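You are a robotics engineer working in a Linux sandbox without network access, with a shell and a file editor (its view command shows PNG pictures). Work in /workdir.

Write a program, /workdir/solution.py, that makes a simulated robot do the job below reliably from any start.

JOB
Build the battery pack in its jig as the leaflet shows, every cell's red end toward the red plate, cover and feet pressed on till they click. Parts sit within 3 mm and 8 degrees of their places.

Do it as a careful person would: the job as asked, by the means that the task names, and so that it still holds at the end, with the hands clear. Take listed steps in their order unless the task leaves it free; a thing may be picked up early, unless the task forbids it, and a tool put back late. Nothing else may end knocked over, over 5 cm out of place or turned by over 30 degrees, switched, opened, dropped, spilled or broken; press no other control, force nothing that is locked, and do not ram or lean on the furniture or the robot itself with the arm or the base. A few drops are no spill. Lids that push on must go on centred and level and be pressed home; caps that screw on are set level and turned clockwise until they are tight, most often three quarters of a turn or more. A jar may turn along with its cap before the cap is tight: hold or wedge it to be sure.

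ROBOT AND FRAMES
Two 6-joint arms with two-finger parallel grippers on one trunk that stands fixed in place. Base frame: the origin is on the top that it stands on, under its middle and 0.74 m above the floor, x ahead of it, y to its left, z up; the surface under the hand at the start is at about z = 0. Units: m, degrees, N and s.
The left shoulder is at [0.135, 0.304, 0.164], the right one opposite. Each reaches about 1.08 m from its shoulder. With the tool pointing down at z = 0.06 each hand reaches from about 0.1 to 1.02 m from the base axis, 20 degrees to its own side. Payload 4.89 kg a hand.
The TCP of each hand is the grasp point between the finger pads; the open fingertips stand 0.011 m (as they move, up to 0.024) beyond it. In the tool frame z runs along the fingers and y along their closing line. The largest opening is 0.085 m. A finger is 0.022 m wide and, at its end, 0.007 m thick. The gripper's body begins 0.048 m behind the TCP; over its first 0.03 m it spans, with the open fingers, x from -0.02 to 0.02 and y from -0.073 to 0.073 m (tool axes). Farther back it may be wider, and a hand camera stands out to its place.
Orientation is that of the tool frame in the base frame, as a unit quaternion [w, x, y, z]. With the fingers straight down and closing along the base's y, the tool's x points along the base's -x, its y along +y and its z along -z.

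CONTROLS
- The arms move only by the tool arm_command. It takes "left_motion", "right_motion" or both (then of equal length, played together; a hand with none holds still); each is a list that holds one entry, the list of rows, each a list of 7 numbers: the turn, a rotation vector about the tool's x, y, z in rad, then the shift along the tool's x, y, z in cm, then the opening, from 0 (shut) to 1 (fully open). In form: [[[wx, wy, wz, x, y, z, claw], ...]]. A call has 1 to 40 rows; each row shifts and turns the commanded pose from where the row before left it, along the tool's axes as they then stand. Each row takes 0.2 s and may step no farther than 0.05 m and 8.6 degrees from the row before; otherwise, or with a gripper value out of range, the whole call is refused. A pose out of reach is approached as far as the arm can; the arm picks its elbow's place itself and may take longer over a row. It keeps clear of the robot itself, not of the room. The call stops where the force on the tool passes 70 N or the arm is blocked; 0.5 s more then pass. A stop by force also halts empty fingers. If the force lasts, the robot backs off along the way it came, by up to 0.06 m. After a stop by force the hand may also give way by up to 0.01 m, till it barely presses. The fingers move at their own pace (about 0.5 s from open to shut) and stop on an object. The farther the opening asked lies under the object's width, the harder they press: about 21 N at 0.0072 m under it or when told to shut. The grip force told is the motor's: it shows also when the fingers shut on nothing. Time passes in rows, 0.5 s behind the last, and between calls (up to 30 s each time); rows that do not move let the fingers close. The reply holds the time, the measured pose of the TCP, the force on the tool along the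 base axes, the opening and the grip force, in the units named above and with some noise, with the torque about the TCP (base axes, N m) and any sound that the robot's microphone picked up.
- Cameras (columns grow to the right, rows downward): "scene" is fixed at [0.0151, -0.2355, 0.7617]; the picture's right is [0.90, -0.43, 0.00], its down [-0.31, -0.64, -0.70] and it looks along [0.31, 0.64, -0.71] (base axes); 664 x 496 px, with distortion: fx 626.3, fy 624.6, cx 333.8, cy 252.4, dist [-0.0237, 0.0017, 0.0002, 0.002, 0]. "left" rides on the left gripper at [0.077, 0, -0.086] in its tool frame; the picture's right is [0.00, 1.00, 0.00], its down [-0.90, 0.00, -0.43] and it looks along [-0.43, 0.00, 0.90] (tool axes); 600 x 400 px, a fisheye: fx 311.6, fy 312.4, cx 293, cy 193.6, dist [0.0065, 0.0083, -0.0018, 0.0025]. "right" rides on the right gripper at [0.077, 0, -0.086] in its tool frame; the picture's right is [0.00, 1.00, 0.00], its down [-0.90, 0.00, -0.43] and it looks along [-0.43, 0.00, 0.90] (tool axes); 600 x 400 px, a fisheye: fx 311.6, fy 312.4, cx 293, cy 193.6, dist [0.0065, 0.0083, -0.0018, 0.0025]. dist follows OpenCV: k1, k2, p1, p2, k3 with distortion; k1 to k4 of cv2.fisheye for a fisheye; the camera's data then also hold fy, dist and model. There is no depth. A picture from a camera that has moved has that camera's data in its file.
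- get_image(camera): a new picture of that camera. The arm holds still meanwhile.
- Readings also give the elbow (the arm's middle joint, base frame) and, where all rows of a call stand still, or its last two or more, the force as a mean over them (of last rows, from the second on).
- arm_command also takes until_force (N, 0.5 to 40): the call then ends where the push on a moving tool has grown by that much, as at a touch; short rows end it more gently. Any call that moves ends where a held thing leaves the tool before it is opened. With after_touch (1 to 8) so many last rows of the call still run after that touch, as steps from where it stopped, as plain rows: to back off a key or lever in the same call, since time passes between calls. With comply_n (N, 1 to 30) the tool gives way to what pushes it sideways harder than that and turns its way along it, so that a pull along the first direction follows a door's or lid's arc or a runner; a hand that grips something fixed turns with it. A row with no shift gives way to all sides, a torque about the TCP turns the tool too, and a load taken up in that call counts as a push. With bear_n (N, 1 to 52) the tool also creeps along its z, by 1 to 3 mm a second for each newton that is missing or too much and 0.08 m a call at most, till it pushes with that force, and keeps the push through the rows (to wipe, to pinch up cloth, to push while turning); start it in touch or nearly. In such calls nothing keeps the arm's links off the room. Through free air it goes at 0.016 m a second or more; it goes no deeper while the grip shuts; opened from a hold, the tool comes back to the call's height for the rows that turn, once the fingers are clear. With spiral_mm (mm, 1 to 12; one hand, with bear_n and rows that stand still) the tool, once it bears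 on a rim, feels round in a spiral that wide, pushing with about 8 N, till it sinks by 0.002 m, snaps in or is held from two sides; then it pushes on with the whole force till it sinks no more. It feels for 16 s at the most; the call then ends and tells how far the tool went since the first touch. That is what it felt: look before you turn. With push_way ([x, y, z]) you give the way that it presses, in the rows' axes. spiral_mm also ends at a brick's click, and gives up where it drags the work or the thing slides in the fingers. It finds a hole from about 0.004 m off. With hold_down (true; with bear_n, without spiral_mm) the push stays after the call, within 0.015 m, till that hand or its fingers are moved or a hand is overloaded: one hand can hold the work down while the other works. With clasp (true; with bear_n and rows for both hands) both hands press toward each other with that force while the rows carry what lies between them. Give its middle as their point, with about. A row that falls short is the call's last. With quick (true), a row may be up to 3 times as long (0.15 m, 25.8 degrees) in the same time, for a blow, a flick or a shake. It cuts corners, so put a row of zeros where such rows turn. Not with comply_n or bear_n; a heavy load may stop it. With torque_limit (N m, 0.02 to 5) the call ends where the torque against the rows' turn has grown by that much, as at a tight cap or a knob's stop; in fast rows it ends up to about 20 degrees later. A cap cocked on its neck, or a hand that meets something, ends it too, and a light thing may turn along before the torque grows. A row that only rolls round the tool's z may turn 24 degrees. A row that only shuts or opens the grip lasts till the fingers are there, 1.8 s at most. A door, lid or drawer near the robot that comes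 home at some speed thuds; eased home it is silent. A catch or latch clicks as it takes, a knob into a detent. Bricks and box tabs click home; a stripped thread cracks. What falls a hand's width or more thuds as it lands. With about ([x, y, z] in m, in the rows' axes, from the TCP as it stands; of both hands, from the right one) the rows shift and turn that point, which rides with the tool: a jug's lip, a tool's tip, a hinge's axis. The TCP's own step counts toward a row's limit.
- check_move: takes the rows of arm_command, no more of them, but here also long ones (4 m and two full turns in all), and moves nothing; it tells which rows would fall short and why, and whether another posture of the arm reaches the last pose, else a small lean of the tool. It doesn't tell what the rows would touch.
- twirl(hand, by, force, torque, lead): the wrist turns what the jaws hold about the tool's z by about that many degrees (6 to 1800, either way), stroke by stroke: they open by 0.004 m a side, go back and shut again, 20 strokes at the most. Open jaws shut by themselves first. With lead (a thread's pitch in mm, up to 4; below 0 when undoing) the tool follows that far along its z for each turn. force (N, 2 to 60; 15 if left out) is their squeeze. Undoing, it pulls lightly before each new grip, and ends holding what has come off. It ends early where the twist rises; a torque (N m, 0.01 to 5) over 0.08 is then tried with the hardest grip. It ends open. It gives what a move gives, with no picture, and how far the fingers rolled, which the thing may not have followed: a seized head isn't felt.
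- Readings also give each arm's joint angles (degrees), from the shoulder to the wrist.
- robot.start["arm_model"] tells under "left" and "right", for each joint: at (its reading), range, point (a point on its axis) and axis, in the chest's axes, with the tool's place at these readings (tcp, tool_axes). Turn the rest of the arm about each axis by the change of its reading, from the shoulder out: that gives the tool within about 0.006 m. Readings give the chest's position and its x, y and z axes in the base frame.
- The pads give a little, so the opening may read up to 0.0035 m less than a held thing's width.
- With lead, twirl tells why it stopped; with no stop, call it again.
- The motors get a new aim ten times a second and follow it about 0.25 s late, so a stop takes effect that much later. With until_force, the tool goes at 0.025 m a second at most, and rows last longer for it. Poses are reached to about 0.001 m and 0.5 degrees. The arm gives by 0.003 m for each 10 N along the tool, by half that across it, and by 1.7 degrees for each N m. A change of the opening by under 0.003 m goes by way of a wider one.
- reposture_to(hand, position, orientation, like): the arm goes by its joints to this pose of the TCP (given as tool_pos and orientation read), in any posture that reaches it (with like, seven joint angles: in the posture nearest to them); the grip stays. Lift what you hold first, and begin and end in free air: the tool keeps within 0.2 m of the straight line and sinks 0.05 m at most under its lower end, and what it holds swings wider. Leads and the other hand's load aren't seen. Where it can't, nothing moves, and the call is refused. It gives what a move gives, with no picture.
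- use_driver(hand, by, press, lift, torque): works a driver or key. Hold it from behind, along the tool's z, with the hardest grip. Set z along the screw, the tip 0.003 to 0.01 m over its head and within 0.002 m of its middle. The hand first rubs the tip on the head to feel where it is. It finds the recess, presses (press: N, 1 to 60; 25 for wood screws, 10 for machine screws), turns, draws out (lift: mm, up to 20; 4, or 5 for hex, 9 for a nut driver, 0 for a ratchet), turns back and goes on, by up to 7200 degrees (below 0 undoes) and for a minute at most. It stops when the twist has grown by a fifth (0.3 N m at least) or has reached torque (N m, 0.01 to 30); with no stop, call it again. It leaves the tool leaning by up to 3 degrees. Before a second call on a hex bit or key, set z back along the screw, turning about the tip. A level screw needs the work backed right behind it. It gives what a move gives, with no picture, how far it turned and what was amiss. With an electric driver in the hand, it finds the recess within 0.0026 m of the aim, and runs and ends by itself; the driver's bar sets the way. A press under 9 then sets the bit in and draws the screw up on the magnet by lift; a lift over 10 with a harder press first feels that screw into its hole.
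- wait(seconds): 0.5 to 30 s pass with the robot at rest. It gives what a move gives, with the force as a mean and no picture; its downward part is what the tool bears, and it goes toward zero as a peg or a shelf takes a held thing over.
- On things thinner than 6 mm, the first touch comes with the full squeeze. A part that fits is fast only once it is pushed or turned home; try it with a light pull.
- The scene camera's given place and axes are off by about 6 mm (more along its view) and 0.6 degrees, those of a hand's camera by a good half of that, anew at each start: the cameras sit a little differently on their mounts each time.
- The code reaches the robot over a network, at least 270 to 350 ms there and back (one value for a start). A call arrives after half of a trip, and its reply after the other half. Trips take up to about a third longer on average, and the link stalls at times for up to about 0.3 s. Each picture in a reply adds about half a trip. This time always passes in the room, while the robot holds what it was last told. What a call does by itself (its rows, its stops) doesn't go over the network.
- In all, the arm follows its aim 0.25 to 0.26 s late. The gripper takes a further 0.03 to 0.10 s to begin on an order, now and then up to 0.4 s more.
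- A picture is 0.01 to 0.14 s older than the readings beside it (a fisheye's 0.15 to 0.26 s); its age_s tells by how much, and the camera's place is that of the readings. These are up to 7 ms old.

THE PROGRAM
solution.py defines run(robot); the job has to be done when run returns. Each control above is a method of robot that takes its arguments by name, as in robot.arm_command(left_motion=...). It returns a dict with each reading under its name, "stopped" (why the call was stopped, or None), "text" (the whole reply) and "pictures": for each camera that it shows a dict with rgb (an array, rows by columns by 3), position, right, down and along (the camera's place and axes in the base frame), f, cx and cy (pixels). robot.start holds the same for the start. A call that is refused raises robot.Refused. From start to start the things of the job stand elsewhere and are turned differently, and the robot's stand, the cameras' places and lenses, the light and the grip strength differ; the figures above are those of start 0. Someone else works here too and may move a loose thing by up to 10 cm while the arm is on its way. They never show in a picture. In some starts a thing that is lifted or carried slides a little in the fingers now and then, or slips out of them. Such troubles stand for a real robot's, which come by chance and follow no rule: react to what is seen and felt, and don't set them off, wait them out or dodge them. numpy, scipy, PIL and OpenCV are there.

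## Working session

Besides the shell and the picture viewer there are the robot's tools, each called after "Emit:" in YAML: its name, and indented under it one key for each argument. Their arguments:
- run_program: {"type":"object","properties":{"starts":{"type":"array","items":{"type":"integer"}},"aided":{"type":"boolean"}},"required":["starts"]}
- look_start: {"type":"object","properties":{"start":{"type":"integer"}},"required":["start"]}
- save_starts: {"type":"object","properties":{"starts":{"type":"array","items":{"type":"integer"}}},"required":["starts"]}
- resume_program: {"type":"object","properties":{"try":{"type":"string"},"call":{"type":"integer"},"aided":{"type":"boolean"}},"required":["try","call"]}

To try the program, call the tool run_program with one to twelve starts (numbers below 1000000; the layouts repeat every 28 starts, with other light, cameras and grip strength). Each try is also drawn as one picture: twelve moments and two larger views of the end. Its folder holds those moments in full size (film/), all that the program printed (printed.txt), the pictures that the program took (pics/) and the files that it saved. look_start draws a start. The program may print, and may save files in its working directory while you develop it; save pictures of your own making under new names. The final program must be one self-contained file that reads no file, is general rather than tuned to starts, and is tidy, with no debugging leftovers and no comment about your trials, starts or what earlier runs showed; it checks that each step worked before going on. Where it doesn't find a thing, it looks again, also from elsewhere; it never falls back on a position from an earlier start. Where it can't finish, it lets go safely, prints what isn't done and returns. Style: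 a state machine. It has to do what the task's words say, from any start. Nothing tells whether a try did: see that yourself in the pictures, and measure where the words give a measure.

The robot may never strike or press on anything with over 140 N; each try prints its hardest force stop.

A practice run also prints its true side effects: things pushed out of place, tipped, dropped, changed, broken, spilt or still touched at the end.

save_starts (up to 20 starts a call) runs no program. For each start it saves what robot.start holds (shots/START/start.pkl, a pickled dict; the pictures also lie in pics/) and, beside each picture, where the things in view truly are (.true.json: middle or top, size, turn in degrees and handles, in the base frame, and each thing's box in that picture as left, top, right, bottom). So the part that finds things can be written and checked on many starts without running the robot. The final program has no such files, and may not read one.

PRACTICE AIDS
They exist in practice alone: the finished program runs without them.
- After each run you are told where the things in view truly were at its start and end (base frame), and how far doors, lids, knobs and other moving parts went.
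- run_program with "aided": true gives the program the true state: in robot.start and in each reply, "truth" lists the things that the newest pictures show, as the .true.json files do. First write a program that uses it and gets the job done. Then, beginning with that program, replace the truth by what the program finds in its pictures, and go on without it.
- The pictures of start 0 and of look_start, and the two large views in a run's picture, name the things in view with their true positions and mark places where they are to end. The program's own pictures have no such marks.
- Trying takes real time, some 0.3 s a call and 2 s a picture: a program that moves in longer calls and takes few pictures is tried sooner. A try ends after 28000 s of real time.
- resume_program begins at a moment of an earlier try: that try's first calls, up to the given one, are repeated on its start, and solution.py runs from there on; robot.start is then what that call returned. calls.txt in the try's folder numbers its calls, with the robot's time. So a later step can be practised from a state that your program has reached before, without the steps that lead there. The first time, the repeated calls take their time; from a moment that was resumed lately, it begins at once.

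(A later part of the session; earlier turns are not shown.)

```bash
cd /workdir; ls; wc -l src/*.py; ls dev; cat src/a_geometry.py src/b_arm.py
```

```text
dev
pics
runs
shots
solution.py
src
start0
view
  150 src/a_geometry.py
  215 src/b_arm.py
  233 src/c_vision.py
  303 src/d_parts.py
  241 src/e_planner.py
  127 src/f_bench.py
  448 src/g_job.py
 1717 total
a1.py
a2.py
a3.py
a4.py
a5.py
a6.py
a7.py
a8.py
a9.py
b1.py
base0.py
build.py
cal006.npy
cam0.py
core.py
drops.py
e.py
e1.py
fake.py
hook.py
kin0.py
kinbot.py
p1.py
p2.py
p3.py
p4.py
p5.py
p6.py
snap.py
src_v1
sub.py
t1.py
t10.py
t11.py
t12.py
t13.py
t14.py
t2.py
t3.py
t4.py
t5.py
t6.py
t7.py
t8.py
t9.py
u1.py
u2.py
u3.py
u4.py
u4a.txt
u4b.txt
u5.py
v1.py
v2.py
v3.py
v4.py
v5.py
vis.py
w1.py
w2.py
w3.py
w4.py
w5.py
w6.py
w7.py
x.py
y1.py
y2.py
y3.py
y4.py
z1.py
"""Builds the six-cell battery pack in its jig, as the leaflet shows.

Poses are 4 x 4 matrices in metres; the dimensions of parts are written in millimetres.
"""
from dataclasses import dataclass
from enum import Enum, auto
from functools import partial
from itertools import chain, count, islice, product

import cv2
import numpy as np
from scipy.ndimage import gaussian_filter1d
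from scipy.optimize import least_squares
from scipy.spatial.transform import Rotation

MM = 0.001
X, Y, Z = np.eye(3)


class Trouble(Exception):
    """A step did not go as planned."""


# ---------------------------------------------------------------- geometry

def shift(offset):
    offset = np.asarray(offset, float)
    pose = np.tile(np.eye(4), offset.shape[:-1] + (1, 1))
    pose[..., :3, 3] = offset
    return pose


def twist(step):
    """The pose of a shift (first three numbers) and a rotation vector (last three)."""
    step = np.asarray(step, float)
    pose = shift(step[..., :3])
    pose[..., :3, :3] = Rotation.from_rotvec(step[..., 3:]).as_matrix()
    return pose


def untwist(pose):
    return np.concatenate([pose[..., :3, 3], Rotation.from_matrix(pose[..., :3, :3]).as_rotvec()], -1)


def turn(axis, degrees):
    vector = np.radians(np.asarray(degrees, float))[..., None] * axis
    return twist(np.concatenate([0 * vector, vector], -1))


def inverse(pose):
    back = pose.copy()
    back[..., :3, :3] = np.swapaxes(pose[..., :3, :3], -1, -2)
    back[..., :3, 3] = -(pose[..., :3, :3] * pose[..., :3, 3:]).sum(-2)
    return back


def carry(pose, points):
    return np.asarray(points) @ pose[:3, :3].T + pose[:3, 3]


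def nudge(pose, step):
    """Shifts a pose and turns it about its own origin, both along the base axes."""
    return shift(pose[:3, 3]) @ twist(step) @ shift(-pose[:3, 3]) @ pose


def difference(goal, pose):
    """The step that nudges pose onto goal."""
    angles = Rotation.from_matrix(goal[:3, :3] @ pose[:3, :3].T).as_rotvec()
    return np.r_[goal[:3, 3] - pose[:3, 3], angles]


def raised(pose, height):
    return shift(np.asarray(height)[..., None] * Z) @ pose


def norm(vectors):
    return np.linalg.norm(vectors, axis=-1)


def unit(vectors):
    return vectors / (norm(vectors)[..., None] + 1e-12)


def dot(a, b):
    return (a * b).sum(-1)


def capsule_gaps(first, second):
    """Gaps between capsules, each given as (one end, other end, radius)."""
    (a0, a1, ra), (b0, b1, rb) = first, second
    u, v, w = a1 - a0, b1 - b0, a0 - b0
    uu, vv, uv, uw, vw = dot(u, u), dot(v, v), dot(u, v), dot(u, w), dot(v, w)
    s = np.clip((uv * vw - uw * vv) / (uu * vv - uv * uv + 1e-12), 0, 1)
    t = np.clip((uv * s + vw) / vv, 0, 1)
    s = np.clip((uv * t - uw) / uu, 0, 1)
    return norm(w + u * s[..., None] - v * t[..., None]) - ra - rb


class Boxes:
    """A set of oriented boxes; the poses may have leading batch axes."""
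    SIGNS = np.array(list(product((-1, 1), repeat=3)))

    def __init__(self, poses, halves):
        self.poses, self.halves = poses, halves

    @classmethod
    def spanning(cls, *spans):
        """Boxes given as (x from, x to, y from, y to, z from, z to) in millimetres."""
        spans = np.array(spans, float).reshape(-1, 3, 2) * MM
        return cls(shift(spans.mean(-1)), abs(spans[..., 1] - spans[..., 0]) / 2)

    def __add__(self, other):
        return Boxes(np.concatenate([self.poses, other.poses]), np.concatenate([self.halves, other.halves]))

    def at(self, pose):
        return Boxes(pose[..., None, :, :] @ self.poses, self.halves)

    def grown(self, margin):
        return Boxes(self.poses, self.halves + margin)

    def corners(self):
        local = self.SIGNS * self.halves[:, None]
        points = local @ np.swapaxes(self.poses[..., :3, :3], -1, -2) + self.poses[..., None, :3, 3]
        return points.reshape(points.shape[:-3] + (8 * len(self.halves), 3))

    def gap(self, other):
        """A lower bound of the distance to another set; negative where they overlap."""
        relative = inverse(other.poses) @ self.poses[..., None, :, :]
        axes, offset = relative[..., :3, :3], relative[..., :3, 3]
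        mine, theirs = self.halves[:, None], other.halves
        along_theirs = abs(offset) - theirs - (abs(axes) * mine[..., None, :]).sum(-1)
        along_mine = abs((axes * offset[..., None]).sum(-2)) - mine - (abs(axes) * theirs[..., None]).sum(-2)
        return np.maximum(along_theirs.max(-1), along_mine.max(-1)).min((-1, -2))

    def local(self, points):
        return np.einsum('...mi,mij->...mj', points[..., None, :] - self.poses[:, :3, 3], self.poses[:, :3, :3])

    def distance(self, points):
        beyond = abs(self.local(points)) - self.halves
        return (norm(np.maximum(beyond, 0)) + np.minimum(beyond.max(-1), 0)).min(-1)

    def hide(self, eye, points):
        """Which points have a box between them and the eye."""
        start = self.local(eye)
        way = self.local(points) - start + 1e-12
        a, b = (-self.halves - start) / way, (self.halves - start) / way
        enters, leaves = np.minimum(a, b).max(-1), np.maximum(a, b).min(-1)
        return ((0 < enters) & (enters < leaves) & (enters < 1)).any(-1)


# ---------------------------------------------------------------- arms

WIDEST = 0.085
DOWN = turn(Y, 180)
CAMERA = np.array([0.077, 0, -0.086])
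CLAW_WIDTHS = ((0, 0.008, 0.0207, 0.0429, 0.0644, 0.0725, WIDEST), (0, 0.1, 0.25, 0.5, 0.75, 0.85, 1))
PARKED = {'left': (30, -15, 50, 35, 90, 30), 'right': (5, -20, 112, 92, 90, 5)}


def fingertip(opening):
    """How far the fingertips stand beyond the tool's centre point; they swing on an arc."""
    return np.sqrt(0.0575 ** 2 - (opening / 2 - 0.0057) ** 2) - 0.0331


def hand_boxes(opening):
    inner, tip = opening / 2 / MM, fingertip(opening) / MM
    spans = [(-38, 38, -43, 43, -150, -62), (30, 98, -22, 22, -118, -80)]
    for side in (-1, 1):
        spans += [(-11, 11, side * inner, side * (inner + 7.5), tip - 19, tip),
                  (-11, 11, side * inner, side * (inner + 15), tip - 39, tip - 19),
                  (-20, 20, side * inner, side * (inner + 32), -80, tip - 39)]
    return Boxes.spanning(*spans)


class Linkage:
    """Closed-form kinematics of one arm, elbow up. Joints are in degrees and may come in batches."""
    UPPER, FORE, SIDE, WRIST, TOOL = 0.425, 0.392, 0.134, 0.1, 0.242
    MOVING = [0, 1, 3, 4, 5, 6]
    # From the base to the fingers: each link's radius, and the radius that the robot keeps clear.
    RADII = np.array([75, 40, 60, 60, 50, 55, 40, 42, 42, 42, 42, 24, 18, 18, 5, 5, 5, 5]) * MM
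    GUARDS = np.array([80, 86, 71, 70, 62, 67, 50, 66, 52, 52, 63, 25, 27, 27, 10, 10, 10, 10]) * MM
    SHOULDER, FOREARM, HAND, FINGERS = 3, 6, 10, 12
    OWN_PAIRS = np.array([(a, b) for a in range(7, 18) for b in range(7 if a > 10 else 5 if a > 7 else 4)]).T

    def __init__(self, start, side):
        model = start['arm_model'][side]
        self.base = np.array(start['chest position']) + model['point'][0]
        self.sign = -1 if side == 'left' else 1
        self.low, self.high = np.array(model['range'])[self.MOVING].T

    def plane(self, azimuth):
        """The arm's outward direction and the normal of the plane that it folds in."""
        c, s = np.cos(azimuth), np.sin(azimuth)
        return np.stack([c, s, 0 * c], -1), self.sign * np.stack([-s, c, 0 * c], -1)

    def skeleton(self, joints):
        """The plane's normal, the elbow, the three wrist points and the tool's pose."""
        a = np.radians(np.moveaxis(np.asarray(joints, float), -1, 0))
        out, normal = self.plane(self.sign * a[0])
        a = a[..., None]

        def leaning(angle):
            return out * np.sin(angle) + Z * np.cos(angle)

        fold = np.pi / 2 + a[1] + a[2] - a[3]
        elbow = self.base + leaning(a[1]) * self.UPPER
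        first = elbow + leaning(a[1] + a[2]) * self.FORE
        second = first + normal * self.SIDE
        third = second + leaning(fold) * self.WRIST
        z = leaning(fold + np.pi / 2) * np.sin(a[4]) + normal * np.cos(a[4])
        x = -leaning(fold) * np.cos(a[5]) - np.cross(z, leaning(fold)) * np.sin(self.sign * a[5])
        tool = shift(third + z * self.TOOL)
        tool[..., :3, :3] = np.stack([x, np.cross(z, x), z], -1)
        return normal, elbow, first, second, third, tool

    def tool(self, joints):
        return self.skeleton(joints)[-1]

    def joints(self, tool):
        """Not a number where the pose is out of reach."""
        x, z = tool[..., :3, 0], tool[..., :3, 2]
        third = tool[..., :3, 3] - z * self.TOOL - self.base
        with np.errstate(invalid='ignore'):
            azimuth = np.arctan2(third[..., 1], third[..., 0]) - self.sign * np.arcsin(self.SIDE / norm(third[..., :2]))
            out, normal = self.plane(azimuth)
            fold = np.arctan2(dot(z, out), z[..., 2]) % (2 * np.pi) - np.pi / 2
            wrist = out * np.sin(fold)[..., None] + Z * np.cos(fold)[..., None]
            second = third - wrist * self.WRIST
            far, up = dot(second, out), second[..., 2]
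            bend = np.arccos((far ** 2 + up ** 2 - self.UPPER ** 2 - self.FORE ** 2) / (2 * self.UPPER * self.FORE))
        lift = np.arctan2(far, up) - np.arctan2(self.FORE * np.sin(bend), self.UPPER + self.FORE * np.cos(bend))
        roll = np.arctan2(-dot(x, np.cross(z, wrist)), -dot(x, wrist))
        return np.degrees(np.stack([self.sign * azimuth, lift, bend, np.pi / 2 + lift + bend - fold,
                                    np.arccos(np.clip(dot(z, normal), -1, 1)), self.sign * roll], -1))

    def links(self, joints, opening):
        """The two ends of each link's capsule."""
        n, elbow, first, second, third, tool = self.skeleton(joints)
        base, wrist, z = self.base + 0 * n, unit(third - second), tool[..., :3, 2]
        half, tip = opening / 2, fingertip(opening)
        ends = [(base - Z * 0.16, base - Z * 0.15), (base - Z * 0.105, base - Z * 0.095),
                (base - Z * 0.1, base + Z * 0.02), (base + n * 0.038, base + n * 0.158),
                (base + n * 0.138, elbow + n * 0.138), (elbow + n * 0.027, elbow + n * 0.147),
                (elbow + n * 0.007, first + n * 0.007), (first - n * 0.013, first + n * 0.127),
                (second - wrist * 0.01, second + wrist * 0.11), (third - z * 0.02, third + z * 0.06)]
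        hand = [((0, 0, -0.16), (0, 0, -0.085)), ((0.04, 0, -0.1), (0.08, 0, -0.095))]
        hand += [((0, s * 0.045, -0.075), (0, s * (half + 0.014), tip - 0.05)) for s in (-1, 1)]
        hand += [((x, s * (half + 0.004), tip - 0.04), (x, s * (half + 0.004), tip - 0.004))
                 for s in (-1, 1) for x in (-0.007, 0.007)]
        ends += [tuple(tool[..., :3, :] @ np.r_[point, 1] for point in pair) for pair in hand]
        return np.stack([a for a, _ in ends], -2), np.stack([b for _, b in ends], -2)

    def travel_left(self, joints):
        """The room left to the joints' ends and to a stretched or folded wrist or elbow, as a length."""
        spare = np.minimum(joints - self.low, self.high - joints).min(-1)
        spare = np.minimum(spare, np.minimum(joints[..., 2] - 12, 60 - abs(joints[..., 4] - 90)))
        return np.nan_to_num(spare, nan=-1000) * 0.003


class Link:
    """The line to the robot; keeps the newest readings and the clicks heard."""

    def __init__(self, robot):
        self.robot, self.readings, self.clicks = robot, robot.start, 0

    def call(self, control, **arguments):
        try:
            reply = getattr(self.robot, control)(**arguments)
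        except self.robot.Refused as refusal:
            raise Trouble(f'{control} was refused: {refusal}')
        if 'left_tool_pos' in reply:
            self.readings = reply
            self.clicks += any(sound in reply['text'].partition('heard:')[2] for sound in ('snap', 'click'))
        return reply


class Arm:
    """One arm with its gripper and camera."""

    def __init__(self, link, side):
        self.link, self.side = link, side
        self.linkage = Linkage(link.readings, side)
        self.camera = Camera(link.readings['pictures'][side])
        self.aim = self.pose
        self.opening = min(self.width, WIDEST)
        self.load = None
        self.first_picture = Picture(link.readings['pictures'][side], self.camera, hand_boxes(self.width).at(self.pose))

    def reading(self, name):
        return np.array(self.link.readings[f'{self.side}_{name}'], float)

    @property
    def pose(self):
        pose = shift(self.reading('tool_pos'))
        pose[:3, :3] = Rotation.from_quat(np.roll(self.reading('orientation'), -1)).as_matrix()
        return self.camera.stand @ pose

    @property
    def joints(self):
        return self.reading('joint angles')[Linkage.MOVING]

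    @property
    def width(self):
        return float(self.reading('gripper_width'))

    def rows(self, poses):
        poses = np.array([self.aim, *poses])
        steps = untwist(inverse(poses[:-1]) @ poses[1:])
        claw = np.full((len(steps), 1), np.interp(self.opening, *CLAW_WIDTHS))
        return np.hstack([steps[:, 3:], steps[:, :3] * 100, claw]).tolist()

    def play(self, poses, rest=0, free=True, **options):
        """Runs the tool through the poses. Returns why it was stopped, if it was."""
        poses = list(poses) + [poses[-1]] * rest
        for first in range(0, len(poses), 40):
            batch = poses[first:first + 40]
            reply = self.link.call('arm_command', **{f'{self.side}_motion': [self.rows(batch)]}, **options)
            error = difference(self.pose, batch[-1])
            if reply['stopped'] or norm(error[:3]) > 0.012:
                self.aim = self.pose
                return reply['stopped'] or 'the arm fell short'
            self.aim = nudge(batch[-1], error * (0.3 if free and rest else 0))
        return None

    def line(self, goal, step):
        way = difference(goal, self.aim)
        rows = int(np.ceil(max(norm(way[:3]) / step, norm(way[3:]) / np.radians(6), 0.1)))
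        return [nudge(self.aim, way * (i + 1) / rows) for i in range(rows)]

    def follow(self, poses, rest=2):
        stopped = self.play(poses, rest)
        if stopped:
            raise Trouble(f'the {self.side} arm was stopped: {stopped}')

    def slide(self, goal, step=0.02, rest=2):
        self.follow(self.line(goal, step), rest)

    def feel(self, goal, force, step):
        """Moves in a straight line until the push has grown by force. Tells whether it has."""
        return self.play(self.line(goal, step), free=False, until_force=force) is not None

    def settle(self, goal, frame, slack):
        """Corrects the pose until its error lies within the slack along and about the frame's axes."""
        scatter = np.random.default_rng(0).normal(size=(14, 6)) * np.r_[[0.15 * MM] * 3, [0.001] * 3]
        for attempt, dither in enumerate(scatter):
            error = np.linalg.solve(looseness(frame, slack[:3], slack[3:]), difference(goal, self.pose))
            if abs(error).max() < 1 + attempt / 12:
                return
            self.slide(nudge(goal, dither), rest=1)

    def set_opening(self, opening):
        self.opening = float(np.clip(opening, 0, WIDEST))
        self.play([self.aim], rest=2, free=False)

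    def reaches(self, poses):
        """Asks the robot itself whether it would follow the poses."""
        some = np.unique(np.linspace(0, len(poses) - 1, 40).round().astype(int))
        reply = self.link.call('check_move', **{f'{self.side}_motion': [self.rows(np.array(poses)[some])]})
        return 'fall short' not in reply['text']

    def picture(self):
        data = self.link.call('get_image', camera=self.side)['pictures'][self.side]
        return Picture(data, self.camera, hand_boxes(self.width).at(self.pose))
```

```bash
cd /workdir; cat src/c_vision.py src/d_parts.py
```

```text
# ---------------------------------------------------------------- pictures

# Log ratios of red and of blue to green, relative to the bench.
HUES = {'red': (1.05, -0.08), 'orange': (0.6, -0.6), 'yellow': (0.23, -1.04), 'green': (-0.35, -0.32),
        'teal': (-0.71, -0.11), 'blue': (-0.27, 0.55)}
# The mix of red, green and blue that steps up by about one at the edge of each colour.
MIXES = {'red': (1.6, -1.6, 0), 'yellow': (0.6, 0.6, -1.2), 'green': (-4, 8, -4), 'teal': (-2, 2, 0),
         'blue': (-1.3, -1, 2.3), 'white': (0.7, 0.7, 0.7), 'black': (-0.6, -0.6, -0.6)}


class Camera:
    """What is learnt about a camera: its colour of the bench, how it sits on its mount, and the
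    correction (stand) that makes the readings of its arm agree with those of the other."""

    def __init__(self, data):
        self.grey = np.median(data['rgb'].reshape(-1, 3), 0).astype(np.float32) + 4
        self.mount, self.stand = np.eye(4), np.eye(4)


class Picture:
    """A fisheye picture with its camera's pose; blind is what stands in the way."""

    def __init__(self, data, camera, blind):
        self.data, self.camera, self.blind = data, camera, blind
        self.rgb = data['rgb'].astype(np.float32) + 4
        u, _, vt = np.linalg.svd(np.column_stack([data['right'], data['down'], data['along']]))
        self.given = shift(data['position'])
        self.given[:3, :3] = u @ vt

    @property
    def pose(self):
        return self.camera.stand @ self.given @ self.camera.mount

    @property
    def eye(self):
        return self.pose[:3, 3]

    def pixel_size(self, point):
        return norm(point - self.eye) / self.data['f']

    def pixels(self, points):
        local, lens = carry(inverse(self.pose), points), self.data
        radius = norm(local[..., :2]) + 1e-12
        angle = np.arctan2(radius, local[..., 2])
        scale = angle * np.polyval([*lens['dist'][::-1], 1], angle ** 2) / radius
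        return local[..., :2] * scale[..., None] * (lens['f'], lens['fy']) + (lens['cx'], lens['cy'])

    def frames(self, points):
        size = np.array(self.rgb.shape[1::-1])
        pixels = self.pixels(points)
        return ((pixels > 3) & (pixels < size - 4)).all(-1) & (norm(pixels - size / 2) < 0.56 * size[0])

    def shows(self, points):
        return self.frames(points) & ~self.blind.grown(1.5 * MM).hide(self.eye, points)

    def colours(self, points):
        """The colours at a table (rows by columns) of points."""
        pixels = self.pixels(points).astype(np.float32)
        rgb = cv2.remap(self.rgb, pixels, None, cv2.INTER_CUBIC, borderMode=cv2.BORDER_REPLICATE)
        return rgb.clip(1) / self.camera.grey

    def worth(self, points):
        """How much the picture tells about each of a table of points: more from near, nothing where hidden."""
        few = points[::6, ::6]
        worth = self.shows(few) * (0.2 / norm(few - self.eye)) ** 4
        return cv2.resize(cv2.erode(np.float32(worth), None), points.shape[1::-1])


def likeness(rgb, colour):
    """From 0 to 1, how much the colours look like the named one."""
    light = rgb.mean(-1)
    ratios = np.log(rgb[..., ::2] / rgb[..., 1:2])
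    if colour in HUES:
        hue = np.array(HUES[colour])
        strength = ratios @ hue / dot(hue, hue)
        astray = np.arccos(np.clip(unit(ratios) @ unit(hue), -1, 1))
        return np.clip(strength / 0.8, 0, 1) * np.clip(2 - astray / 0.3, 0, 1) * (light > 0.15)
    plain = np.clip(2 - norm(ratios) / 0.22, 0, 1)
    return plain * np.clip((light - 1.0) / 0.45 if colour == 'white' else (0.8 - light) / 0.4, 0, 1)


def bareness(rgb):
    """From 0 to 1, how much the colours look like the bare bench."""
    light, ratios = rgb.mean(-1), np.log(rgb[..., ::2] / rgb[..., 1:2])
    return np.clip(2 - norm(ratios) / 0.05, 0, 1) * (0.6 < light) * (light < 1.3)


def mosaic(pictures, points, measure):
    """A measure of the colours at a table of points, averaged over the pictures, and their summed worth."""
    total, worths = 0, 1e-6
    for picture in pictures:
        worth = picture.worth(points)
        total, worths = total + worth * measure(picture.colours(points)), worths + worth
    return np.float32(total / worths), worths


def sheet(frame, x_span, y_span, height, step):
    """A table of points on a level plane of the frame."""
    x, y = np.meshgrid(np.arange(*x_span, step), np.arange(*y_span, step), indexing='ij')
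    return carry(frame, np.stack([x, y, np.full_like(x, height)], -1))


class Patch:
    """A piece of a part that has one colour: a box, an upright disc or a sleeve round the part's y.
    A window is the opposite: an opening in that colour, on whichever broad face is in sight."""

    def __init__(self, colour, span, shape='box'):
        self.colour, self.shape, self.box = colour, shape, Boxes.spanning(span)
        self.centre, self.half = self.box.poses[0, :3, 3], self.box.halves[0]
        self.mix = np.array(MIXES[colour]) * (-1 if shape == 'window' else 1)

    def likeness(self, rgb):
        return 1 - likeness(rgb, self.colour) if self.shape == 'window' else likeness(rgb, self.colour)

    def border(self, eye):
        """The corners, in order, of the patch as seen from a point of the part's frame."""
        sight = unit(eye - self.centre)
        if self.shape == 'sleeve':
            angles = np.arctan2(sight[2], sight[0]) + np.linspace(-1.5, 1.5, 13)
            ring = [(np.cos(a), end, np.sin(a)) for end in (-1, 1) for a in angles[::end]]
            return self.centre + ring * self.half
        shape = Boxes.SIGNS
        if self.shape == 'window':
            shape = shape[4:] if sight[0] > 0 else shape[:4]
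        if self.shape == 'disc':
            shape = np.array([(np.cos(a), np.sin(a), end) for end in (-1, 1) for a in np.arange(0, 6.2, 0.196)])
        rays = self.centre + shape * self.half - eye
        flat = rays @ np.linalg.svd(sight[None])[2][1:].T / (rays @ sight)[:, None]
        return eye + rays[cv2.convexHull(np.float32(flat * 1000), returnPoints=False)[:, 0]]

    def outline(self, pose, eye):
        """Points along the border, and the outward direction at each."""
        ring = carry(pose, self.border(carry(inverse(pose), eye)))
        points, outward = [], []
        for a, b in zip(ring, np.roll(ring, -1, 0)):
            normal = np.cross(a - eye, b - eye)
            steps = int(np.clip(round(norm(normal) / norm(a - eye) / (1.2 * MM)), 1, 24))
            points += [a + (b - a) * (i + 1) / (steps + 1) for i in range(steps)]
            outward += [unit(normal) * np.sign(normal @ (a - ring.mean(0)))] * steps
        return np.array(points), np.array(outward)


def edge_profiles(kind, pose, picture, offsets, blind):
    """For each outline point of the part: how it moves with the pose, how strong an edge lies at each
    offset across the outline (none where it is out of sight), and whether it is in sight."""
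    blur = 0.7 * picture.pixel_size(pose[:3, 3]) / (offsets[1] - offsets[0])
    patches = kind.figure(pose, picture.eye)
    for patch in patches:
        points, outward = patch.outline(pose, picture.eye)
        for other in patches:
            if other is not patch and (other.colour, other.shape) == (patch.colour, patch.shape):
                free = ~other.box.at(pose).hide(picture.eye, 2 * (points + outward * MM) - picture.eye)
                points, outward = points[free], outward[free]
        if not len(points):
            continue
        seen = picture.shows(points - outward * MM) & picture.shows(points + outward * MM)
        if blind is not None:
            seen &= ~blind.hide(picture.eye, points - outward * 0.5 * MM)
        profile = picture.colours(points[:, None] + outward[:, None] * offsets[:, None]) @ patch.mix
        drop = -gaussian_filter1d(profile, blur, order=1, mode='nearest') * blur * 4.5
        strengths = np.clip(drop / np.maximum(drop.max(1, keepdims=True), 0.45), 0, 1) * seen[:, None]
        yield np.hstack([outward, np.cross(points - pose[:3, 3], outward)]), strengths, seen


@dataclass
class Match:
    """A fitted pose, the share of the outline that is in sight, and the share of that which was found."""
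    pose: np.ndarray
    seen: float
    found: float


def fit(kind, start, pictures, spread, blind=None):
    """Moves the part's model onto the edges in the pictures.

    The columns of spread are the ways that the part may be off, one standard deviation each.
    """
    pose, total = start, np.zeros(spread.shape[1])
    pixel = min(picture.pixel_size(pose[:3, 3]) for picture in pictures)
    slack = 2 * np.hypot(norm(spread[:3]).max(), norm(spread[3:]).max() * kind.half.max())
    random = np.random.default_rng(0)
    for coarse in (True, False, False):
        reach = 4 * pixel + coarse * min(slack, 0.015)
        offsets = np.arange(-reach, reach, pixel / 4)
        profiles = [profile for picture in pictures for profile in edge_profiles(kind, pose, picture, offsets, blind)]
        motions, strengths, seen = map(np.concatenate, zip(*profiles))
        if seen.sum() < 10:
            return Match(start, 0, 0)
        motions, strengths, step = motions[seen] @ spread, strengths[seen], 0 * total
        if coarse:
            scatter = np.eye(len(step))
            for blur in (10, 7, 5, 4, 3, 2):
                trials = random.multivariate_normal(step, scatter, 500)
                blurred = gaussian_filter1d(strengths, blur) * (1 + blur / 4)
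                worth = strength_at(blurred, offsets, trials @ motions.T).mean(-1) - 0.003 * dot(trials, trials)
                best = trials[np.argsort(-worth)[:40]]
                step, scatter = best[:10].mean(0), np.cov(best.T) + 1e-3 * np.eye(len(step))
        for _ in range(6):
            expected = motions @ step
            near = strengths * np.exp(-((offsets - expected[:, None]) / (2.5 * pixel)) ** 2)
            peaks = np.clip(near - 0.7 * near.max(1, keepdims=True), 0, None) * strengths + 1e-9
            edges = peaks @ offsets / peaks.sum(1)
            weights = near.max(1) ** 2 / (1 + ((edges - expected) / pixel) ** 2) / pixel ** 2
            step = np.linalg.solve(motions.T * weights @ motions + np.eye(len(step)),
                                   motions.T * weights @ edges - total)
        total = total + step
        pose = nudge(start, spread @ total)
    return Match(pose, seen.mean(), strength_at(strengths, offsets, motions @ step).mean())


def tint(kind, pose, picture):
    """From 0 to 1, how well the part's first two patches have their colours, just inside their borders."""
    shares = []
    for patch in kind.figure(pose, picture.eye)[:2]:
        points, outward = patch.outline(pose, picture.eye)
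        inset = min(0.8 * patch.half[patch.half > 0].min(), 3 * MM)
        points = points - outward * inset
        if inset > MM:
            shares += list(patch.likeness(picture.colours(points[None]))[0, picture.shows(points)])
    return np.mean(shares) if shares else 0.0


def strength_at(strengths, offsets, where):
    index = np.rint((where - offsets[0]) / (offsets[1] - offsets[0])).astype(int)
    return strengths[np.arange(len(strengths)), index.clip(0, len(offsets) - 1)]


def looseness(frame, millimetres, degrees):
    """The spread of a pose along and about the axes of a frame."""
    spread = np.kron(np.eye(2), frame[:3, :3]) * np.r_[np.array(millimetres) * MM, np.radians(degrees)]
    return spread[:, norm(spread.T) > 0]


# ---------------------------------------------------------------- the kit
# The jig's frame lies on the bench under the middle of the shell: x toward the channel at the back,
# y toward the black plate. A part's frame lies in its middle, with y along it and z up.

UPRIGHT, ON_SIDE = turn(Y, (0,)), turn(Y, (90, -90))
ALONG, ACROSS = (0, 180), (90, 270)
LEANS = tuple(range(-40, 41, 5))
STEEP_LEANS = tuple(range(-50, 51, 10))


@dataclass(eq=False)
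class Pinch:
    """A family of grasps. The fingers close along the part's y turned by an azimuth and lean about that line.

    They come from above or, for a part that has fallen flat, from a side. They reach down by depth and open
    by gap on either hand; offsets shift them along their width, and corner shifts them as they lean.
    """
    azimuths: tuple
    width: float
    depth: float
    leans: tuple = LEANS
    gap: float = 5
    offsets: tuple = (0,)
    corner: float = 0
    cost: float = 0
    flat: bool = False

    @property
    def opening(self):
        return (self.width + 2 * self.gap) * MM

    def grips(self, half):
        """The tool's poses in the part's frame, and a cost for each."""
        azimuth, lean, offset = np.array(list(product(self.azimuths, self.leans, self.offsets)), float).T
        sides, top, rise = (ON_SIDE, half[0], 11 - self.corner) if self.flat else (UPRIGHT, half[2], 4)
        height = top - (self.depth - rise * abs(np.sin(np.radians(lean)))) * MM
        aside = -self.corner * MM * np.clip(lean / 20, -1, 1)
        tips = shift(height[:, None] * Z + offset[:, None] * MM * turn(Z, azimuth % 180)[:, :3, 0])
        tips = tips @ turn(Z, azimuth) @ turn(Y, lean) @ shift(aside[:, None] * X)
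        tools = np.concatenate(sides[:, None] @ tips @ DOWN @ shift(-fingertip(self.width * MM) * Z))
        return tools, np.tile(self.cost + (lean / 20) ** 2 + abs(offset) / 10, len(sides))


@dataclass(eq=False)
class Kind:
    """A sort of part. It shows patches as it stands and flank as it lies, and is spotted by the first of them.

    It stands so high over the bench as delivered, and may be let go from so high over its seat (drop).
    slack is the error that its seat forgives, in millimetres along and degrees about its axes.
    Where its outline is the same upside down, its colour changes only at the telltale points.
    It is pressed at the first of its thumbs and, if need be, at the others.
    """
    name: str
    size: tuple
    patches: list
    pinches: list
    symmetries: np.ndarray
    stands: float
    drop: float
    slack: tuple
    flank: list = ()
    telltale: list = ()
    knobs: tuple = ()
    thumbs: tuple = ((0, 0, 1), (0, -0.55, 1), (0, 0.55, 1))
    snaps: bool = False
    least_score: float = 0.5

    def __post_init__(self):
        self.half = np.array(self.size) * MM / 2
        self.box = Boxes.spanning(np.outer(self.size, (-0.5, 0.5)).ravel(), *self.knobs)
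        self.swing = np.clip(200 / self.size[1], 1.2, 4)
        self.sliding = looseness(np.eye(4), (1.5, 1.5, 0), (0, 0, self.swing))
        self.rests = np.concatenate([UPRIGHT, ON_SIDE[:0 if not self.flank else 1 if len(self.symmetries) > 1 else 2]])

    def figure(self, pose, eye):
        sight = abs(carry(inverse(pose), eye))
        return self.flank if self.flank and pose[2, 2] < 0.7 and sight[0] > 1.2 * sight[2] else self.patches

    def underside(self, pose):
        """The height of the part's lowest corner."""
        return self.box.at(pose).corners()[..., 2].min(-1)


def plate(colour):
    frame = [(-1.95, 1.95, -20, 20, 3, 8.3), (-1.95, 1.95, -20, -17.3, -7, 8.3), (-1.95, 1.95, 17.3, 20, -7, 8.3)]
    return Kind(f'{colour} plate', (5.3, 40, 18.5), [Patch(colour, span) for span in frame],
                [Pinch(ACROSS, 5.3, 9, gap=6, offsets=(0, -5, 5)), Pinch(ALONG, 40, 8, gap=3.5, cost=4),
                 Pinch(ALONG, 40, 7.2, (*range(-55, -20, 5), *range(25, 60, 5)), 2.5, corner=-6, cost=6),
                 Pinch(ALONG, 40, 5, STEEP_LEANS, 4, flat=True),
                 Pinch(ACROSS, 18.5, 5, STEEP_LEANS, 3.5, (0, -8, 8, -14, 14), cost=2, flat=True)],
                turn(Z, ALONG), stands=4, drop=8, slack=(0.5, 0.5, 1, 1, 1, 0.7),
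                flank=[Patch(colour, (-1.9, 1.9, -17.3, 17.3, -5.3, 2), 'window'),
                       Patch(colour, (-1.6, 1.6, -20, 20, -9.1, 9))])


PLATES = {colour: plate(colour) for colour in ('black', 'red', 'yellow', 'blue')}
FUSE = Kind('fuse', (4.2, 24, 17.6), [Patch('white', (-2.05, 2.05, -12.05, 12.05, 8.5, 8.5))],
            [Pinch(ACROSS, 4.2, 8.5, gap=6), Pinch(ACROSS, 4.2, 6, gap=6, cost=3),
             Pinch(ALONG, 24, 4, STEEP_LEANS, 4, (0, -11, 11), flat=True),
             Pinch(ACROSS, 17.6, 4, STEEP_LEANS, 3.5, (0, -8, 8), cost=2, flat=True)],
            turn(Z, ALONG), stands=4, drop=9, slack=(0.5, 0.6, 1, 1, 1, 1), least_score=0.6,
            flank=[Patch('white', (-1.8, 1.8, -12, 12, -8.7, 8.7))],
            telltale=list(product((-2, 2), (-10.5, -9, -8, 8, 9, 10.5), (-7, -5.5, -4, -2.5))))
BOARD = Kind('board', (4, 130, 16.5),
             [Patch('white', (-2.15, 2.15, 19.7, 49.6, 14, 14)), Patch('green', (-0.6, 0.6, -65, 65, -4, 8.25))],
             [Pinch(ACROSS, 4, 8.5, gap=6, offsets=(-16, -22)),
              Pinch(ACROSS, 16.5, 4, LEANS[::2], 4, (6, -4, -20, -48), flat=True)],
             UPRIGHT, stands=4, drop=9, slack=(0.5, 0.5, 1, 0.6, 1, 0.3), knobs=((-2.2, 2.2, 19.7, 49.6, 8, 15),),
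             thumbs=((0, -0.3, 1), (0, -0.75, 1), (0, 0.53, 1.8)),
             flank=[Patch('white', (-2, 2, 19.7, 49.6, 8.3, 14.2)), Patch('green', (-0.6, 0.6, -65, 65, -8.2, 8.2))])
CELL = Kind('cell', (18.4, 65, 18.4),
            [Patch('teal', (-8.9, 8.9, -22.1, 32.6, -8.9, 8.9), 'sleeve'),
             Patch('red', (-8.9, 8.9, -31.4, -22.1, -8.9, 8.9), 'sleeve')],
            [Pinch(ALONG, 65, 7, LEANS[2:-2], corner=4),
             *(Pinch(ACROSS, 18.4, depth, LEANS[2:-2], 3, (0, -10, 10, -20, 20), cost=20 - depth) for depth in (12, 7))],
            UPRIGHT, stands=4, drop=12, slack=(0.8, 0.25, 1, 1, 2, 0.7))
COVER = Kind('cover', (59, 236, 13.6),
             [Patch('white', (-23.3, 11, -75.3, 55, 6.2, 6.2)), Patch('black', (18.35, 24.35, 53.8, 85.8, 6.2, 6.2)),
              Patch('white', (15.25, 27.45, 50.65, 88.95, 6.2, 6.2))],
             [Pinch(ACROSS, 59, 10, LEANS[3:-3], gap, (0, -15, 15, -30, 30), cost=6 - gap) for gap in (6, 2.5)],
             UPRIGHT, stands=0, drop=0, slack=(0.5, 0.5, 1, 0.5, 1, 0.25), snaps=True)
FOOT = Kind('foot', (13, 13, 11), [Patch('black', (-6.35, 6.35, -6.35, 6.35, -5.5, 3.6), 'disc')],
            [Pinch(tuple(range(0, 360, 20)), 13, 6.5, LEANS[::2], corner=7),
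             Pinch(ALONG, 13, 12.5, STEEP_LEANS, 4, corner=5, flat=True)],
            turn(Z, range(0, 360, 40)), stands=0, drop=1, slack=(0.5, 0.5, 1, 2, 2, 5), snaps=True,
            flank=[Patch('black', (-6.3, 6.3, -6.3, 6.3, -5.2, 5.2), 'disc')],
            telltale=list(product((0,), (-5.9, -5.4, 5.4, 5.9), (4.4, 4.9))), thumbs=((0, 0, 1),))

FLOOR, LEDGE, LIP = 8.5, 16.3, 21
ROWS, BAYS = (7.3, -14.3), (72.8, 0, -72.8)
MARKS = [(np.array([row, bay + along, FLOOR]) * MM, along < 0) for row in ROWS for bay in BAYS for along in (-25.4, 25.4)]
JIG_PLATE = Boxes.spanning((-41, 41, -133, 133, 0, 9))
SHELL = JIG_PLATE + Boxes.spanning((-36, 36, -125, 125, 0, 12), (-29.5, 29.5, -118, 118, 0, LEDGE),
                                   (-26.3, -24, -115, 115, 0, LIP), (24, 26.3, -115, 115, 0, LIP),
                                   (-26.3, 26.3, -115, -112.5, 0, LIP), (-26.3, 26.3, 112.5, 115, 0, LIP),
                                   (-4.5, -2.5, -106, 106, 0, 17.5), (17, 18.7, -113, 113, 0, 18.5))
# Round the jig: the bench's top, the stretch of it that is searched, and the wall with the leaflet.
TOP = Boxes.spanning((-900, 900, -900, 900, -100, -1))
BENCH = (-0.2, 0.35), (-0.24, 0.328)
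ROOM = (Boxes.spanning((-900, 900, 331, 600, -100, 1500))
        + Boxes.spanning((0, 100, -900, 272, 0, 283)).at(shift([0.288, 0, 0]) @ turn(Y, 19.3)))


@dataclass(eq=False)
class Part:
    kind: Kind
    pose: np.ndarray
    fallen: bool = False

    @property
    def box(self):
        return self.kind.box.at(self.pose)

    def apart(self, other):
        return norm(self.pose[:3, 3] - other.pose[:3, 3])


@dataclass(eq=False)
class Seat:
    """Where a part belongs, in the jig's frame; rim is the height at which it begins to be guided."""
    name: str
    kind: Kind
    pose: np.ndarray
    rim: float
    part: Part = None
    presses: int = 0


def seats():
    """The places in the leaflet's order."""
    def seat(name, kind, x, y, rim, yaw=0, floor=FLOOR):
        return Seat(name, kind, shift([x * MM, y * MM, floor * MM + kind.half[2]]) @ turn(Z, yaw), rim * MM)

    slots = {'black': 109.2, 'red': -109.2, 'yellow': -36.4, 'blue': 36.4}
    places = [seat(f'{colour} plate', PLATES[colour], -3.5, y, LIP, yaw=90) for colour, y in slots.items()]
    places += [seat('board', BOARD, 21.3, 34.45, LIP), seat('fuse', FUSE, 21.3, -68.65, LIP)]
    places += [seat(f'{name} cell {i + 1}', CELL, row, bay, 27)
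               for name, row in zip(('back', 'front'), ROWS) for i, bay in enumerate(BAYS)]
    places += [seat('cover', COVER, 0, 0, 32, floor=LEDGE)]
    top = LEDGE + COVER.size[2]
    return places + [seat(f'foot {i + 1}', FOOT, -7.65, y, top + 3, floor=top) for i, y in enumerate((98, -98))]


# ---------------------------------------------------------------- finding things


def spot_jig(picture):
    """The jig's rough pose in a wide picture, and how well the picture agrees."""
    step, reach = 2 * MM, 0.14
    x, y = abs(sheet(np.eye(4), (-reach, reach + 1e-6), (-reach, reach + 1e-6), 0, step)[..., :2] / MM).transpose(2, 0, 1)
    shell = (x < 30) & (y < 118)
    brackets = (x < 36) & (y < 125) & (x > 14) & (y > 102) & ~shell
    plate = (x < 41) & (y < 133) & ~shell & ~brackets
    points = sheet(np.eye(4), (-0.1, 0.8), (-0.5, 1.0), 0.012, step)
    rgb, shown = picture.colours(points), picture.frames(points)
    orange, black = (np.float32(likeness(rgb, colour) * shown) for colour in ('orange', 'black'))
    best = (0.0, np.eye(4))
    for yaw in range(-90, 90, 2):
        spin = cv2.getRotationMatrix2D(((len(x) - 1) / 2,) * 2, yaw, 1)
        corners, body = (cv2.warpAffine(np.float32(mask), spin, x.shape)
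                         for mask in (brackets / brackets.sum(), shell / shell.sum() - plate / plate.sum()))
        score = np.sqrt(cv2.filter2D(orange, -1, corners).clip(0) * cv2.filter2D(black, -1, body).clip(0))
        place = points[np.unravel_index(score.argmax(), score.shape)] * (1, 1, 0)
        best = max(best, (float(score.max()), shift(place) @ turn(Z, yaw)), key=lambda found: found[0])
    return best[1], best[0]


def find_marks(picture, jig, reach):
    """The plus and minus marks on the shell's floor: (mark, pixel) for each that is clearly seen."""
    step, found = 0.2 * MM, []
    x, y = abs(np.mgrid[-30:31, -30:31] * step)
    minus = (x < MM) & (y < 4.5 * MM)
    for mark, is_plus in MARKS:
        centre = carry(jig, mark)
        slant = carry(inverse(jig), picture.eye) - mark
        behind_rib = slant[1] * (1 if is_plus else -1) < -0.5 * slant[2]
        if behind_rib or not picture.shows(carry(jig, mark + Boxes.SIGNS * (5 * MM, 5 * MM, 0))).all():
            continue
        extent = (30 + round(reach / step)) * step
        points = sheet(jig @ shift(mark), (-extent, extent + 1e-6), (-extent, extent + 1e-6), 0, step)
        paint = np.float32(picture.colours(points) @ ((1, -0.5, -0.5) if is_plus else (0, 0.5, 0.5)))
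        shape = cv2.GaussianBlur(np.float32(minus | minus.T if is_plus else minus), (0, 0),
                                 0.7 * picture.pixel_size(centre) / step)
        match = cv2.matchTemplate(paint, shape, cv2.TM_CCOEFF_NORMED)
        i, j = np.unravel_index(match.argmax(), match.shape)
        if match[i, j] > 0.8 and 0 < min(i, j) and max(i, j) < len(match) - 1:
            fine = [(a - c) / (2 * (a - 2 * b + c)) for a, b, c in (match[i - 1:i + 2, j], match[i, j - 1:j + 2])]
            found.append((mark, picture.pixels(points[i + 30, j + 30] + jig[:3, :2] @ fine * step)))
    return found


def adjust(jig, pictures, reach, cameras=()):
    """Fits the jig's pose, and the mounts of the given cameras, to the marks in the pictures.

    Returns the pose, the number of marks found and their median miss in pixels.
    """
    sightings = [(picture, *map(np.array, zip(*marks))) for picture in pictures
                 if (marks := find_marks(picture, jig, reach))]
    if not sightings:
        return jig, 0, np.inf
    mounts = [camera.mount for camera in cameras]
    scale = np.r_[[reach] * 2, 0.02, np.tile([4 * MM] * 3 + [0.008] * 3, len(cameras))]

    def placed(guess):
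        guess = guess * scale
        for camera, mount, step in zip(cameras, mounts, guess[3:].reshape(-1, 6)):
            camera.mount = mount @ twist(step)
        return nudge(jig, [guess[0], guess[1], 0, 0, 0, guess[2]])

    def misses(guess):
        pose = placed(guess)
        return np.concatenate([(picture.pixels(carry(pose, marks)) - pixels).ravel()
                               for picture, marks, pixels in sightings] + [0.2 * guess])

    best = least_squares(misses, 0 * scale, loss='soft_l1', f_scale=0.3).x
    errors = misses(best)[:-len(best)]
    return placed(best), len(errors) // 2, float(np.median(abs(errors)))


def spot(kind, rest, supports, pictures, jig, taken, most):
    """Rough poses, the likeliest first, of a part that lies as rest on a support of one of the heights.

    Places within the boxes that are taken are passed over.
    """
    key = kind.figure(rest, Z)[0]
    half = (abs(rest[:3, :3]) @ key.half)[:2]
    step = np.clip(half.min() / 2, MM, 2.5 * MM)
    reach = int(norm(half) / step) + 4
    around = np.mgrid[-reach:reach + 1, -reach:reach + 1].transpose(1, 2, 0) * step
    yaws, stencils = np.arange(0, 180, 2 * kind.swing), []
    for spin in turn(Z, yaws):
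        beyond = (abs(around @ spin[:2, :2]) - half).max(-1) / step
        inside, ring = np.clip(0.5 - beyond, 0, 1), np.clip(1.5 - abs(beyond - 1.5), 0, 1)
        stencils.append(np.float32(inside / inside.sum() - ring / ring.sum()))
    found = []
    for support in supports:
        height = support * MM - kind.underside(rest) + carry(rest, key.centre)[2]
        points = sheet(jig, *BENCH, height, step)
        shares, worth = mosaic(pictures, points, key.likeness)
        scores = np.array([cv2.filter2D(shares, -1, stencil) for stencil in stencils])
        best = scores.max(0) * (cv2.blur(np.float32(worth > 0.05), stencils[0].shape) > 0.85)
        for i, j in np.argwhere((best == cv2.dilate(best, np.ones((7, 7)))) & (best > 0.15)):
            if taken.distance(points[i, j]) > -MM:
                found.append((best[i, j], points[i, j], yaws[scores[:, i, j].argmax()]))
    places = []
    for _, point, yaw in sorted(found, key=lambda peak: -peak[0]):
        if len(places) < most and all(norm((point - other)[:2]) > 7 * MM for other, _ in places):
            places.append((point, yaw))
    level = shift(-jig[:3, 3]) @ jig
    return [shift(point) @ level @ turn(Z, yaw + about) @ rest @ shift(-key.centre)
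            for point, yaw in places for about in (ALONG if half.max() > 1.5 * half.min() else (0, 45, 90, 135))]


def right_way_up(kind, pose, pictures):
    """The pose of a part on its side, or that pose end for end, whichever its telltale points speak for."""
    def change(way):
        points = carry(way, np.array([*kind.telltale, (0, 0, 0)]) * MM)
        lights = np.log([picture.colours(points[None])[0].mean(-1) for picture in pictures])
        return abs(lights - np.median(lights, 1, keepdims=True)).mean()

    return max(pose, pose @ turn(X, 180), key=change)
```

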